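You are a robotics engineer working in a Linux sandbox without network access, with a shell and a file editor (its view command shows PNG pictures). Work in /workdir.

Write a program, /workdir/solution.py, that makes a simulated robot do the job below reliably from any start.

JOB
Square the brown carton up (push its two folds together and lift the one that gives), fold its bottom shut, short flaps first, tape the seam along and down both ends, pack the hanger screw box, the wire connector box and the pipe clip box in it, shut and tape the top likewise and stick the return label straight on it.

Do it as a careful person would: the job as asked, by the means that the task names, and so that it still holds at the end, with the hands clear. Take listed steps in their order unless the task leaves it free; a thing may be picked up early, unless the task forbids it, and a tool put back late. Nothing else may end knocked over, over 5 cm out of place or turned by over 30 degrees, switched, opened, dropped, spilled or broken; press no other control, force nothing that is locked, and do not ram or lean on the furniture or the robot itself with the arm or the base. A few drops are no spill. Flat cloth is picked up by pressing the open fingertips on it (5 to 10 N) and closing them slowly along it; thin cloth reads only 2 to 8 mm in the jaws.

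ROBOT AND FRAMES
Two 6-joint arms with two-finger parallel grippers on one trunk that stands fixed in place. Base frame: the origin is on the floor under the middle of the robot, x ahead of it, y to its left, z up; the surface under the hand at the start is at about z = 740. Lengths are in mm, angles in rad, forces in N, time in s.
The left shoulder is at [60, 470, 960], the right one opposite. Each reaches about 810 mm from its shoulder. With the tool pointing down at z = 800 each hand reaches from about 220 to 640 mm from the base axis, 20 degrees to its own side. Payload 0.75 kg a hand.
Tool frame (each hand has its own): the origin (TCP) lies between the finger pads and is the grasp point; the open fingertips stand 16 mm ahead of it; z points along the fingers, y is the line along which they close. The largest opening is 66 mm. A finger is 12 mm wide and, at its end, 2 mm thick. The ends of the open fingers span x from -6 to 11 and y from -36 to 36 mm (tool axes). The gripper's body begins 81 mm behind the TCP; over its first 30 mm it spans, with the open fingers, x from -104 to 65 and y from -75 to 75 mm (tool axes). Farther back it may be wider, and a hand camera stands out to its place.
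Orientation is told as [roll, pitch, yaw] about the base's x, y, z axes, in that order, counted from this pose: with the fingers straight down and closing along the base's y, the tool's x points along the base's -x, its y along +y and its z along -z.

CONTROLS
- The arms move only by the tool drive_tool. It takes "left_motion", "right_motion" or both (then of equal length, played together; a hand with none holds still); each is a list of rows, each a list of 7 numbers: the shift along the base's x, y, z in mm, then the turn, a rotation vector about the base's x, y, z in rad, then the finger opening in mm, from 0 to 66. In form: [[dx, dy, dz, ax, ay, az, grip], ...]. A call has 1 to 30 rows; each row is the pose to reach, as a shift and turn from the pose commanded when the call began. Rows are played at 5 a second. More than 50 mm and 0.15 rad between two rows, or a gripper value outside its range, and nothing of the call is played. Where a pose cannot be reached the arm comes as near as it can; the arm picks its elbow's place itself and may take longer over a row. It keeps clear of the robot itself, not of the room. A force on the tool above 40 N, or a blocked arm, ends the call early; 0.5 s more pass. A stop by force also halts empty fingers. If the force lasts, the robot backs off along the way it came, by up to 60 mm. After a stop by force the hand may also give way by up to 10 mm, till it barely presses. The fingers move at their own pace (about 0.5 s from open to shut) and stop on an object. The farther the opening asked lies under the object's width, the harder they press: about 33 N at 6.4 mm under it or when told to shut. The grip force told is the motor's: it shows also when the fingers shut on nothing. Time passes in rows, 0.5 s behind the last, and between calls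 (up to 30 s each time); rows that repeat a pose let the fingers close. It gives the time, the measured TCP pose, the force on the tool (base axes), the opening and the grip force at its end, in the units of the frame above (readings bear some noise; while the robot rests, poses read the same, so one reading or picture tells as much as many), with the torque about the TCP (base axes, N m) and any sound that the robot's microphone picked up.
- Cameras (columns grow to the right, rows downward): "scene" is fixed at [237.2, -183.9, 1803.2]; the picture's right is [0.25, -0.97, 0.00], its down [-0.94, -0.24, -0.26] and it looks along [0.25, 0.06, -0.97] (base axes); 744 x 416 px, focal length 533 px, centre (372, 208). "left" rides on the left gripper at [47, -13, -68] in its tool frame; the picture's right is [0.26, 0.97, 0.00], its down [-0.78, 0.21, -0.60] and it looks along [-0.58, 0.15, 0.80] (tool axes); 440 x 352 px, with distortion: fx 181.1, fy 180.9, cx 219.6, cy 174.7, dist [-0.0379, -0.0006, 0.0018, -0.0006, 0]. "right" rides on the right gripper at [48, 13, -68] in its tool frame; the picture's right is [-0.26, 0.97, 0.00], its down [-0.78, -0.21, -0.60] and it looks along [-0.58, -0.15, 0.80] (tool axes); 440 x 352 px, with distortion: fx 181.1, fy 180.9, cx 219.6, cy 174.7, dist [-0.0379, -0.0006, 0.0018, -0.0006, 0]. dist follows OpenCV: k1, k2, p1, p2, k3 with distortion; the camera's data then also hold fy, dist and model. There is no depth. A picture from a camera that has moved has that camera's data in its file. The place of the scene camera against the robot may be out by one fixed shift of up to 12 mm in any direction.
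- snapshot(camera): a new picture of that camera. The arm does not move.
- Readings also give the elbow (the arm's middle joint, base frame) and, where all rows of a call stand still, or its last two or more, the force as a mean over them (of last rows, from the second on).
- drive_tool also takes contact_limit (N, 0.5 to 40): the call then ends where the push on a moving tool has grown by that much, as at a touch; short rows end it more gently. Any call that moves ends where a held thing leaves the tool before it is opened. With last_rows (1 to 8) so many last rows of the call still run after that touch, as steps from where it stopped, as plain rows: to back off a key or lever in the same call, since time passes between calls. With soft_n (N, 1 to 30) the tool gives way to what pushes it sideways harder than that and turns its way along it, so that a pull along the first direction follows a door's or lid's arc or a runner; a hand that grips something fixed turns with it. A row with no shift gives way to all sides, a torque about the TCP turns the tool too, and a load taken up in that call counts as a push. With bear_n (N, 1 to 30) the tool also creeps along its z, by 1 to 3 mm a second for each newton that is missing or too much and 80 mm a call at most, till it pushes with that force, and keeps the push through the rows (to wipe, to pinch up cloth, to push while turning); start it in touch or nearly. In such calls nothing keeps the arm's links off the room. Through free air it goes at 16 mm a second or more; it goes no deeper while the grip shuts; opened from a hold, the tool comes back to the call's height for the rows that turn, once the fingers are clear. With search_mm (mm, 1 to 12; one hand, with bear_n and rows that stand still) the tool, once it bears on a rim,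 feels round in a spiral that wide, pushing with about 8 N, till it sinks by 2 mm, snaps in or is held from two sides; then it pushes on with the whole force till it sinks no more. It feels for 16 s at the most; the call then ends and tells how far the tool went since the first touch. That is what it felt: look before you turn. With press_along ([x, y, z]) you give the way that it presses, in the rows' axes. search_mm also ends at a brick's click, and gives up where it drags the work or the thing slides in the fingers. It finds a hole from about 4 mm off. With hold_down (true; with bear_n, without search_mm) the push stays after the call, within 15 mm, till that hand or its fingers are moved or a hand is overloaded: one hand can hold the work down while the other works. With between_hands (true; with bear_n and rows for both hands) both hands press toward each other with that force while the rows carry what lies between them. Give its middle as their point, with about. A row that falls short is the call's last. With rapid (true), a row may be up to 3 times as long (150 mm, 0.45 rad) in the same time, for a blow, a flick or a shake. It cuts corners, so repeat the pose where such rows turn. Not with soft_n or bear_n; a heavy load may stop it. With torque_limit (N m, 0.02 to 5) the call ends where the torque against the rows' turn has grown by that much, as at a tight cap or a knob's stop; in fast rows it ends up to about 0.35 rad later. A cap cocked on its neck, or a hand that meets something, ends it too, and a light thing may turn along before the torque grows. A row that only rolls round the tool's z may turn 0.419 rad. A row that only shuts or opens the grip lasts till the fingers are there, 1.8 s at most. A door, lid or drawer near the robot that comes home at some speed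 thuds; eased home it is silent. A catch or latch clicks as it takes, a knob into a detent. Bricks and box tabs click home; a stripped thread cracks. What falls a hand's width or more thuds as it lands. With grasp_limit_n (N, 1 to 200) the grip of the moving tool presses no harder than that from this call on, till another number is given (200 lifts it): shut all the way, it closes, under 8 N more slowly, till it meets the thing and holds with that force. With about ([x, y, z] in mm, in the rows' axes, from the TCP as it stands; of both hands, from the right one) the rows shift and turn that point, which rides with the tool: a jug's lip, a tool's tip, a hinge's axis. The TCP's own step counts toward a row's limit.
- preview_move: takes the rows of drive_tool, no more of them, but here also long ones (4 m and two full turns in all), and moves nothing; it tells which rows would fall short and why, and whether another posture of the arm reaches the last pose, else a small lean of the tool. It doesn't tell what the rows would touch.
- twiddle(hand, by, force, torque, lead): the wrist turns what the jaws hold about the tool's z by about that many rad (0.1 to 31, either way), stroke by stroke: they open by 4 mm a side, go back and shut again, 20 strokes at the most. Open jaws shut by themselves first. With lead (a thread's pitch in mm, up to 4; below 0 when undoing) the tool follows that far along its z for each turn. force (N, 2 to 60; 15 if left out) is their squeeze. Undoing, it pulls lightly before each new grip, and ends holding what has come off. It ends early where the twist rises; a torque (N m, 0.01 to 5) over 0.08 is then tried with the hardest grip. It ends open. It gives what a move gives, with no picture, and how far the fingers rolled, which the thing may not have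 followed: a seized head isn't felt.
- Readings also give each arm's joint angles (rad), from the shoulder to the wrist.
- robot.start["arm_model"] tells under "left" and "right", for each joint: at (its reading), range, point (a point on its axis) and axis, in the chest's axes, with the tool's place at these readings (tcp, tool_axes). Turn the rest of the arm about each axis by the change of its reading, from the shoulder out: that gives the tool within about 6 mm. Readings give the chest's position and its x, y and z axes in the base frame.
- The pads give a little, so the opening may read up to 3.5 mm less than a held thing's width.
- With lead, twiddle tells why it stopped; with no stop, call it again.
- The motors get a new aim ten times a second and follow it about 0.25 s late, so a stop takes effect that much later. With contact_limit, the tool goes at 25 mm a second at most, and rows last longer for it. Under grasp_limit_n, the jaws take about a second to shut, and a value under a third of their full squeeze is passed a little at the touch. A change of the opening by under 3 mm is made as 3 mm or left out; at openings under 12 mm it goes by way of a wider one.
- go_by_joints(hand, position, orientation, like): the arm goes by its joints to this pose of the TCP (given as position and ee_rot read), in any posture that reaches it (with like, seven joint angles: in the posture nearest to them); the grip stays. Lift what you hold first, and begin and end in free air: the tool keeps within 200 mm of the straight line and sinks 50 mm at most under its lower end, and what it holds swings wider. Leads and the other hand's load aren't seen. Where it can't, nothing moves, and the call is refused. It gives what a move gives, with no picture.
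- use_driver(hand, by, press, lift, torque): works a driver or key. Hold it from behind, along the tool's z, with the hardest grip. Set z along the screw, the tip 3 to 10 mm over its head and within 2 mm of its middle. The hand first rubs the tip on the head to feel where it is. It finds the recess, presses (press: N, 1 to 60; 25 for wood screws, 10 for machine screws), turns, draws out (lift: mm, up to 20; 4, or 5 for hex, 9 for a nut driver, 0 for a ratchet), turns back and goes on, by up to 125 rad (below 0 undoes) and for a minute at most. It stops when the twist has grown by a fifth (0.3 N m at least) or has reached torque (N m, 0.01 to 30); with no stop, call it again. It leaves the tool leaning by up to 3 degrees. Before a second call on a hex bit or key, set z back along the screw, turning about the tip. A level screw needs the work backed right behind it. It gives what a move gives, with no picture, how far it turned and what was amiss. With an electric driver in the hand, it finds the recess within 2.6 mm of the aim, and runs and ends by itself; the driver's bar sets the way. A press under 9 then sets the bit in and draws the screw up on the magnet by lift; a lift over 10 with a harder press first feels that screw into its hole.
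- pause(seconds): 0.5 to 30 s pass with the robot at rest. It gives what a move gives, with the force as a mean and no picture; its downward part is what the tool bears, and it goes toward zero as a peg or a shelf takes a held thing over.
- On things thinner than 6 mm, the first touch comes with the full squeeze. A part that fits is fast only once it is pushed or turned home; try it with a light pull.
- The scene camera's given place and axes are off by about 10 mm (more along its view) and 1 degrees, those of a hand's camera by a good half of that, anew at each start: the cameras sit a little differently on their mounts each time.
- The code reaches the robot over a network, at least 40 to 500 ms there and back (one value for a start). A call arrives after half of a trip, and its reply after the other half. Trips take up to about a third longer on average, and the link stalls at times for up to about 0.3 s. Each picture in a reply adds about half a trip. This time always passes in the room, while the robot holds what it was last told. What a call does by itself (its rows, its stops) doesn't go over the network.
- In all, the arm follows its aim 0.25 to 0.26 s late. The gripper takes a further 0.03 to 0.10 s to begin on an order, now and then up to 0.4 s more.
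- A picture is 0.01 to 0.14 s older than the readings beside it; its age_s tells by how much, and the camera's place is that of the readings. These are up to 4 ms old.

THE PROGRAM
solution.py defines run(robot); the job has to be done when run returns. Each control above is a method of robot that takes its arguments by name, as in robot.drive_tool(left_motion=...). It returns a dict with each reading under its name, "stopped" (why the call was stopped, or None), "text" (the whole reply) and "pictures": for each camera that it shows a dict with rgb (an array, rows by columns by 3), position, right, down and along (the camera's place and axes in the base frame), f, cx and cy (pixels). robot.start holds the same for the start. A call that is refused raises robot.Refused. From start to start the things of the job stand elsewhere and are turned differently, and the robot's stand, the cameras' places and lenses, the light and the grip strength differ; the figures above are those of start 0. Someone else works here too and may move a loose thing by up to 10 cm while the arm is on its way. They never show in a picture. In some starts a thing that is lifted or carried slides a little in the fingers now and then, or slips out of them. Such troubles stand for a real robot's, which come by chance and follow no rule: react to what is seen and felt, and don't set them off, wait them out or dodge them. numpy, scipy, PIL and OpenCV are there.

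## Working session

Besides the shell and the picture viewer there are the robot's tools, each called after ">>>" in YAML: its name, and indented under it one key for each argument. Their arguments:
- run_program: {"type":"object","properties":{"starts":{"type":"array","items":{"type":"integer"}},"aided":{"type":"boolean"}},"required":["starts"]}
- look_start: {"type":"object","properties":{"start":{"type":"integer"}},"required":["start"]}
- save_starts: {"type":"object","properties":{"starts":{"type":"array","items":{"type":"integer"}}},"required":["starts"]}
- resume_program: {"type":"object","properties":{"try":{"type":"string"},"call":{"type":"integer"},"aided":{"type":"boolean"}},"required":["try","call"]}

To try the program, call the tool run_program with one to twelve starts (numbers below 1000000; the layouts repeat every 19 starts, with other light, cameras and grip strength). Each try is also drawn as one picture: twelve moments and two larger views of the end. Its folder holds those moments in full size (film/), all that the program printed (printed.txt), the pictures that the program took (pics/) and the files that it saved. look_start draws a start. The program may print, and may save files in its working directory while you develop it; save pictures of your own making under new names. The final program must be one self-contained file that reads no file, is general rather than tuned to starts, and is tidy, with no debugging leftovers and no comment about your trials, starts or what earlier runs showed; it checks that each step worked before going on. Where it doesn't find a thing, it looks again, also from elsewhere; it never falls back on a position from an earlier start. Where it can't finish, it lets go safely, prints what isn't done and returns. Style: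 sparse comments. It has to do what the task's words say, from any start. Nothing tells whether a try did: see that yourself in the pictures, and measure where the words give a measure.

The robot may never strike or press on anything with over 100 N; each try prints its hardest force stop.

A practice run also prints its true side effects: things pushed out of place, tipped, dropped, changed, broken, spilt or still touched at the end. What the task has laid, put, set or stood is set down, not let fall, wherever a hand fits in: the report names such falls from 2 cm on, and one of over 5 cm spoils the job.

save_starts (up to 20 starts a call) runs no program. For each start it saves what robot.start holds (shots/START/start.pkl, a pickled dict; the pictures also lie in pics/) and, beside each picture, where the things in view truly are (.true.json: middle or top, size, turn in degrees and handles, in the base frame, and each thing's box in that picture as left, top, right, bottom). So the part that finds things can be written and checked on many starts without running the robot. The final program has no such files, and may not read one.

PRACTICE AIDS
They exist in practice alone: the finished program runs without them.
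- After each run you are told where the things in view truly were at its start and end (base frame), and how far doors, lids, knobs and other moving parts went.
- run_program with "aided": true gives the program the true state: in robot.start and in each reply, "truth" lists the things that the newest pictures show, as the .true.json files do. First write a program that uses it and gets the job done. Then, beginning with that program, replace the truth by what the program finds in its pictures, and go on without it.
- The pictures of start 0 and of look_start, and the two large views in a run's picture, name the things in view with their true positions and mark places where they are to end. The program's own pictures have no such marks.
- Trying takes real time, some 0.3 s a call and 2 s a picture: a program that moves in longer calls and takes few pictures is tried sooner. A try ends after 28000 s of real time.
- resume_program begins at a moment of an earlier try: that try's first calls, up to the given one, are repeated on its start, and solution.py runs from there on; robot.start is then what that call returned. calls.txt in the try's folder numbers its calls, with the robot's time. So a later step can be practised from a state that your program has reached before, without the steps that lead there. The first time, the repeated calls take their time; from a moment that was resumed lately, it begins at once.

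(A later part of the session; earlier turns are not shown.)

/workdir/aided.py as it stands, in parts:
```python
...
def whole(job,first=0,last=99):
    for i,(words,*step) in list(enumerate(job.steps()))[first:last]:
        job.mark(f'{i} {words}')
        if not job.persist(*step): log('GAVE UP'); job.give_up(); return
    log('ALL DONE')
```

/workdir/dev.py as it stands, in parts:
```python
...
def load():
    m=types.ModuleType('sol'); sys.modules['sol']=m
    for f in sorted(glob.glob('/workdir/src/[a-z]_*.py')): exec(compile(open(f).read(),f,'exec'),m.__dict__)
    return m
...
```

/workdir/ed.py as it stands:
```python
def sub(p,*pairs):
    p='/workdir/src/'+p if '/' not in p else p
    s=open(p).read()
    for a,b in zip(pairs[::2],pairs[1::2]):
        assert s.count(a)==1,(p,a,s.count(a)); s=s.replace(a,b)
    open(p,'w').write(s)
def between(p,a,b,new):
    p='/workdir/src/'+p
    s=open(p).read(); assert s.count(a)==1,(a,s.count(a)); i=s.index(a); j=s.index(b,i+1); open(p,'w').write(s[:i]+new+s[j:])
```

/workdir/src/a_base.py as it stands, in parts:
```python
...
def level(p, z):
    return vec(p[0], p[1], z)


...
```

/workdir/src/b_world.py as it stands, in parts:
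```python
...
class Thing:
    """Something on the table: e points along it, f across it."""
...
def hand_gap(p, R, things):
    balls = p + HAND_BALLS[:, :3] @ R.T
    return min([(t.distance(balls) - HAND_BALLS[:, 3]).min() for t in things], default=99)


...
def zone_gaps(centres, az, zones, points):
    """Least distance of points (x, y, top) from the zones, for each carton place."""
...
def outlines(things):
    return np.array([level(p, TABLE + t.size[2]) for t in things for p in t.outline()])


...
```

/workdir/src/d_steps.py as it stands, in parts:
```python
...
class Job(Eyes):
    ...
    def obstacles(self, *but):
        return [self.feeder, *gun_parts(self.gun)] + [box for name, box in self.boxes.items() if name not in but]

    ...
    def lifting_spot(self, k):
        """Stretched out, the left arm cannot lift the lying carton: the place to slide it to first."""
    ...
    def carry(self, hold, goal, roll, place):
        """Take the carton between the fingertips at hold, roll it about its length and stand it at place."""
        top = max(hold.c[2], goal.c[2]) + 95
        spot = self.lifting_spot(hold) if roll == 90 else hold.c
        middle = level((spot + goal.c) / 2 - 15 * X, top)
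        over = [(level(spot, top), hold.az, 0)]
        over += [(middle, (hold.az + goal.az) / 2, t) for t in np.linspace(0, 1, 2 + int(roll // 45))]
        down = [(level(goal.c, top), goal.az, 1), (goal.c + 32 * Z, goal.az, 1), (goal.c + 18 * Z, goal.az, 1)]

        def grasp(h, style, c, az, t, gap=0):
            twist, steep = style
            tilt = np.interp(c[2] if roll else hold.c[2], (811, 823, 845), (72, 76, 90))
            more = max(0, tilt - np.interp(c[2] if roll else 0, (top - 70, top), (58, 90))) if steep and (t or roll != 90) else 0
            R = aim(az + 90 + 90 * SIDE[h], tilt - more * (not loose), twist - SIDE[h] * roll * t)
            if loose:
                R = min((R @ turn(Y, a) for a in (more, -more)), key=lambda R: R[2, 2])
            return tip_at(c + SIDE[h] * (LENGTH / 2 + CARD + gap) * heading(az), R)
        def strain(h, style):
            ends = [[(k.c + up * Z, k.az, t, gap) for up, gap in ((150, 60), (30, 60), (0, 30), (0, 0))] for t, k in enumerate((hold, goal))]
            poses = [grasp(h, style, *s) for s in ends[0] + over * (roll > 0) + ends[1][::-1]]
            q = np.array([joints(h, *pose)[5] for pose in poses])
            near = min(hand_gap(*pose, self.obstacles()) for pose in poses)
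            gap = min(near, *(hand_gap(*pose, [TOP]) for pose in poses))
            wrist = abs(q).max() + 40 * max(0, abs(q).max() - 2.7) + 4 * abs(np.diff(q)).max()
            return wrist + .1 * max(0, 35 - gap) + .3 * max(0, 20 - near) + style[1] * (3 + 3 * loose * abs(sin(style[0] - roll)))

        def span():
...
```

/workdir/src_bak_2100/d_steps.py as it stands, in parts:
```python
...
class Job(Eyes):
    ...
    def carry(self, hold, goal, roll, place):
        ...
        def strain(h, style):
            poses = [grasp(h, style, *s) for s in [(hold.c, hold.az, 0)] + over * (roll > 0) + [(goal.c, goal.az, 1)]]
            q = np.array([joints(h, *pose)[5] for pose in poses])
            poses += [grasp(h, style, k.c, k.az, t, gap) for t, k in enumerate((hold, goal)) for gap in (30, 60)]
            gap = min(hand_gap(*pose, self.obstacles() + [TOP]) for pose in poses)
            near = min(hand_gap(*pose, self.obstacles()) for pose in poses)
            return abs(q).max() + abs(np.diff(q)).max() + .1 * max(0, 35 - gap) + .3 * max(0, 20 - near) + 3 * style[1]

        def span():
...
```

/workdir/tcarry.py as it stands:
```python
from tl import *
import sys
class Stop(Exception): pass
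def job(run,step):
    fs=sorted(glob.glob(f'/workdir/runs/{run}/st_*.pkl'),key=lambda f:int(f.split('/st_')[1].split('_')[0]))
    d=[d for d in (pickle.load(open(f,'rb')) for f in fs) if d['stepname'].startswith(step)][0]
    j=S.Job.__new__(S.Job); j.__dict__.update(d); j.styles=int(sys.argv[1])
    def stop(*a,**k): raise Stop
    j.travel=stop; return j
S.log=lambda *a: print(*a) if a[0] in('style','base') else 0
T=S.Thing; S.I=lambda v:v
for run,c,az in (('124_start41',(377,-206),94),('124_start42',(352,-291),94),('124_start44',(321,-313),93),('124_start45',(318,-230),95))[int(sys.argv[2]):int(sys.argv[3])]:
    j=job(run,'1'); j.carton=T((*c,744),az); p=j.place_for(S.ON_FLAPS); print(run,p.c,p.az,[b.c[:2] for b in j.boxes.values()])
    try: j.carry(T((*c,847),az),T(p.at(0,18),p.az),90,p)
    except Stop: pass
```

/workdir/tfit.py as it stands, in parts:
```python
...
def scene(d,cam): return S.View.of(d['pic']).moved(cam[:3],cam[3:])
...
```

View /workdir/runs/126_start46/film.png

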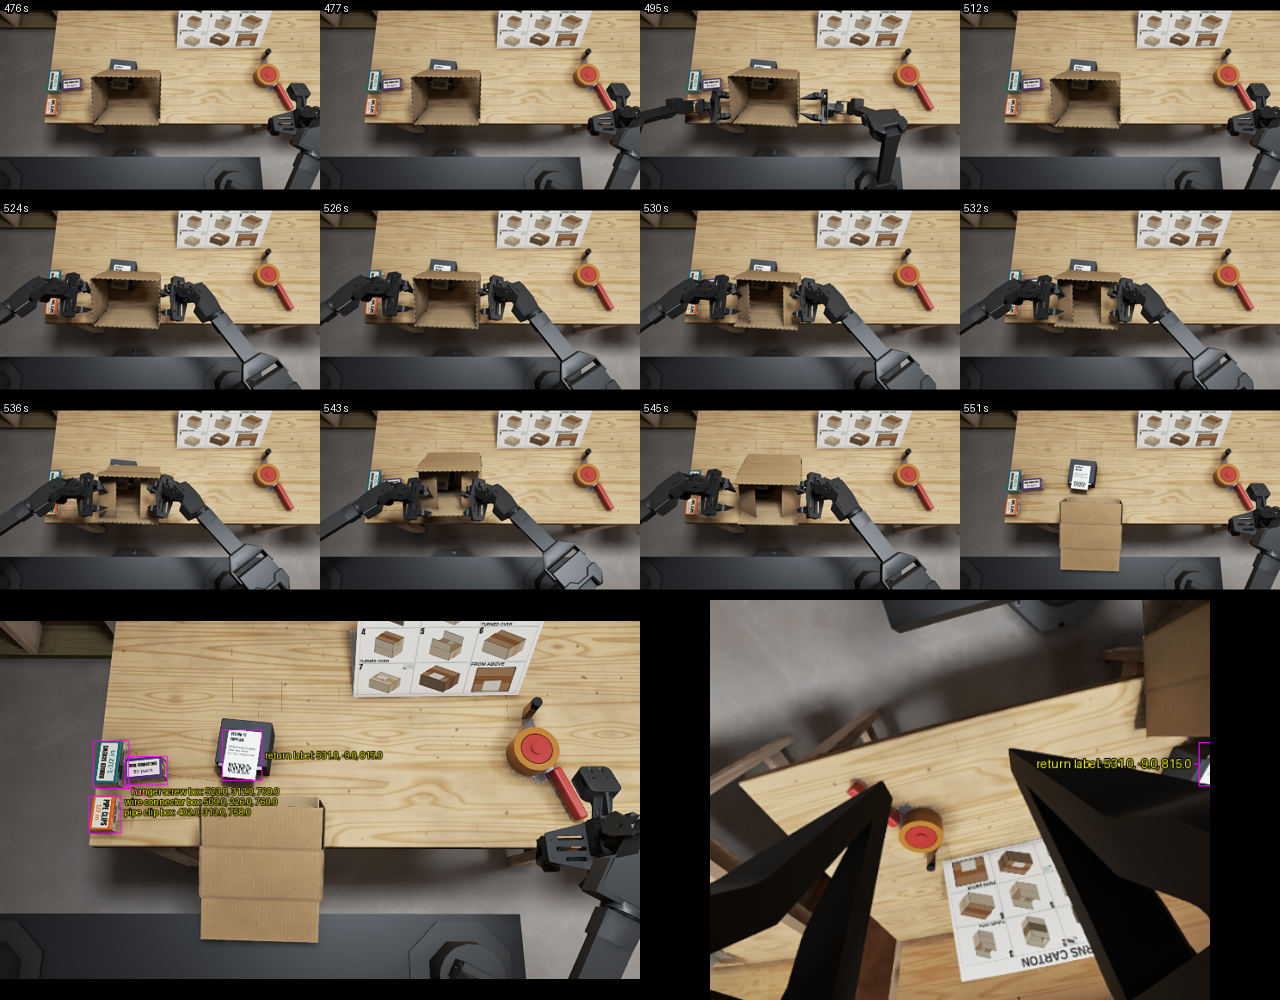

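```bash
cd /workdir && sed -n '/^lifting/,/^== 2/p' runs/124_start46/log.txt | cut -c1-150; python3 - <<'EOF'
import pickle,glob
for f in sorted(glob.glob('/workdir/runs/124_start46/p/02[0-3]*scene.pkl')):
    d=pickle.load(open(f,'rb')); print(f[-14:],d['who'][-3:-1],[(t['name'][13:24],[round(x) for x in t['pivot']],round(t['now'])) for t in d['truth'] if 'pivot' in t and ('front' in t['name'] or 'back' in t['name']) and 'flap' in t['name']])
EOF
```

```text
lifting (379,-309,847) (364,-220,847) 640.8 17.3
base {'left': (285, False), 'right': (105, False)}
#210 L(359,-133,864) lag(-4,-1,8) F(-6,8,5) g60 R(400,-484,876) lag(-10,14,-6) F(2,-2,3) g60
#211 L(360,-136,834) lag(1,-4,13) F(-5,8,6) g60 R(395,-478,846) lag(1,0,2) F(-6,4,6) g60
#212 L(361,-141,843) lag(2,-3,17) F(-5,6,3) g60 R(396,-478,845) lag(3,-0,3) F(-5,3,3) g60
#213 L(365,-160,848) lag(0,-4,12) F(-6,11,6) g60 R(393,-458,839) lag(3,0,9) F(7,-4,-8) g60
#214 L(378,-175,847) lag(-14,11,13) F(-9,22,8) g59 R(395,-452,841) lag(1,-6,7) F(9,-14,-8) g60 bear10
#215 L(379,-175,847) lag(-14,11,13) F(-8,21,8) g59 R(395,-452,841) lag(1,-6,7) F(8,-14,-9) g60 bear10
span 246.2 [array([117.5,  13.9,   0.4]), array([-128.3,    1.6,   -5.9])]
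#216 L(370,-88,845) lag(-22,7,27) F(6,6,-15) g59 R(390,-365,867) lag(-14,5,5) F(8,-18,-8) g60 bear10
#217 L(379,-3,956) lag(-27,3,14) F(2,14,-5) g60 R(379,-282,965) lag(-13,3,3) F(4,-16,-3) g60 bear10
#218 L(399,78,894) lag(-16,2,-1) F(-6,14,5) g60 R(395,-202,890) lag(-15,3,5) F(-6,-15,5) g60 bear10
#219 L(397,79,878) lag(-14,3,-8) F(-7,12,9) g60 R(392,-200,872) lag(-9,3,-2) F(-4,-11,8) g60 bear8
  standing (332,-58,875) 92 moved (-33,2) err (-1,8,-0) l0/-0 r0/0 f0 b0/0 [87.7]
#221 L(427,78,879) lag(-8,3,-8) F(-10,13,9) g60 R(417,-201,872) lag(-3,2,-2) F(-8,-10,9) g60 bear8
  standing (358,-57,875) 91 moved (26,1) err (8,7,1) l0/-0 r0/0 f0 b0 [88.4]
#223 L(427,78,878) lag(-8,3,-8) F(-4,5,6) g60 R(416,-201,870) lag(-3,1,0) F(-3,-4,5) g60 bear3
#224 L(428,119,864) lag(-1,9,6) F(6,-3,-9) g60 R(417,-245,867) lag(0,-6,4) F(2,-0,0) g60
#225 L(429,139,1023) lag(1,0,2) F(2,-1,-6) g60 R(415,-264,1018) lag(7,-0,5) F(-0,1,-6) g60
#226 L(293,470,1102) lag(-1,0,-8) F(7,-1,5) g60 R(261,-569,1091) lag(8,-15,10) F(7,-2,5) g60
  standing (378,-59,875) 90 moved (20,-2) err ? l0 r0 f0 b0 []
== 2 shut and tape its bottom @call 229 pics 47 clock 476 real 644 cpu 58
0209_scene.pkl ['square', 'see_lying'] [('back bottom', [331, -316, 915], 0), ('back top fl', [432, -306, 915], 0), ('front botto', [332, -328, 742], 0)]
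0220_scene.pkl ['carry', 'see_standing'] [('front top f', [334, -61, 810], 8), ('back top fl', [487, -64, 892], 0), ('back bottom', [438, -65, 981], 0)]
0222_scene.pkl ['carry', 'see_standing'] [('front top f', [361, -62, 810], 8), ('back top fl', [514, -66, 893], 1)]
0229_scene.pkl ['stand_up', 'see_standing'] []
0230_scene.pkl ['line_up', 'see_standing'] []
0239_scene.pkl ['carry', 'see_standing'] [('front top f', [376, -62, 816], 3), ('front botto', [329, -60, 906], 0), ('back top fl', [530, -66, 897], 0), ('back bottom', [483, -64, 987], 0)]
```

```bash
cd /workdir && cat > /tmp/e1.py <<'EOF'
from ed import sub
f='src/d_steps.py'
sub(f,"""            near = min(hand_gap(*pose, self.obstacles()) for pose in poses)
            gap = min(near, *(hand_gap(*pose, [TOP]) for pose in poses))
            wrist = abs(q).max() + 40 * max(0, abs(q).max() - 2.7) + 4 * abs(np.diff(q)).max()
            return wrist + .1 * max(0, 35 - gap) + .3 * max(0, 20 - near) + style[1] * (3 + 3 * loose * abs(sin(style[0] - roll)))
""","""            gap = min(hand_gap(*pose, self.obstacles() + [TOP]) for pose in poses)
            wrist = abs(q).max() + 40 * max(0, abs(q).max() - 2.75) + 4 * abs(np.diff(q)).max() + (not roll) * style[0] / 70
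            return wrist + .1 * max(0, 35 - gap) + .4 * max(0, 20 - gap) + style[1] * (3 + 3 * loose * abs(sin(style[0] - roll)))
""",
"""        top = max(hold.c[2], goal.c[2]) + 95
        spot = self.lifting_spot(hold) if roll == 90 else hold.c
        middle = level((spot + goal.c) / 2 - 15 * X, top)
""","""        top = max(hold.c[2], goal.c[2]) + 95
        spot = self.lifting_spot(hold) if roll == 90 else hold.c
        # Squeezing, the arms give way forward; and the carton comes down well clear of what stands behind its place.
        goal = Thing(goal.c - 11 * X, goal.az)
        clear = goal.c - np.clip(45 - zone_gaps(place.c[None], place.az, [FOOT], outlines([self.feeder]))[0], 0, 32) * X
        middle = level((spot + clear) / 2 - 8 * X, top)
""",
"""        down = [(level(goal.c, top), goal.az, 1), (goal.c + 32 * Z, goal.az, 1), (goal.c + 18 * Z, goal.az, 1)]""",
"""        down = [(c, goal.az, 1) for c in (level(clear, top), clear + 34 * Z, goal.c + 24 * Z, goal.c + 18 * Z)]""")
EOF
PYTHONPATH=. python3 /tmp/e1.py; for r in runs/124_start*; do sed -n '/^== 3/,/^== 4/p' $r/log.txt | grep -m1 -A6 '^span' | grep -m1 standing | cut -c1-70; done; cat > cfg.py <<'EOF'
exec(open('/workdir/aided.py').read())
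def main(s):
    s.watch=1
    whole(s,int(s.stepname[0]) if s.stepname[:1].isdigit() else 0)
EOF
python3 tcarry.py 0 0 4
```

```text
  standing (414,11,793) 92 moved (19,1) err (5,1,-1) l0/-0 r0/0 f0/1 b
  standing (410,0,793) 91 moved (20,0) err (-6,0,-0) l0/-0 r0/0 f0/1 b
  standing (434,8,793) 92 moved (19,-2) err (-4,-2,-1) l0/-0 r0/0 f0/1
  standing (406,-1,793) 91 moved (21,-1) err (3,1,1) l0/-0 r0/-0 f0/1 
  standing (437,10,793) 91 moved (17,-0) err (3,5,-1) l0/-0 r0/0 f0/1 
  standing (368,-20,793) 96 moved (18,0) err (1,6,0) l0/-0 r0/0 f0/1 b
124_start41 [395. -60. 875.] 90 [array([530., 258.]), array([410., 258.]), array([575., 168.])]
base {'left': (270, True), 'right': (120, False)}
124_start42 [390. -60. 875.] 90 [array([560., 158.]), array([365., 188.]), array([470., 188.])]
base {'left': (270, True), 'right': (120, False)}
124_start44 [340. -60. 875.] 90 [array([328.8, 244.3]), array([624. , 247.5]), array([522.8, 248.2])]
base {'left': (270, True), 'right': (120, False)}
124_start45 [350. -60. 875.] 90 [array([360., 210.]), array([480., 210.]), array([585., 210.])]
base {'left': (270, True), 'right': (120, False)}
```

```bash
cd /workdir && sed -i 's/goal = Thing(goal.c - 11 \* X, goal.az)/goal = Thing(goal.c - (11 if roll < 180 else 17) * X, goal.az)/' src/d_steps.py && python3 tcarry.py 0 0 1
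```

```text
124_start41 [395. -60. 875.] 90 [array([530., 258.]), array([410., 258.]), array([575., 168.])]
base {'left': (270, True), 'right': (120, False)}
```

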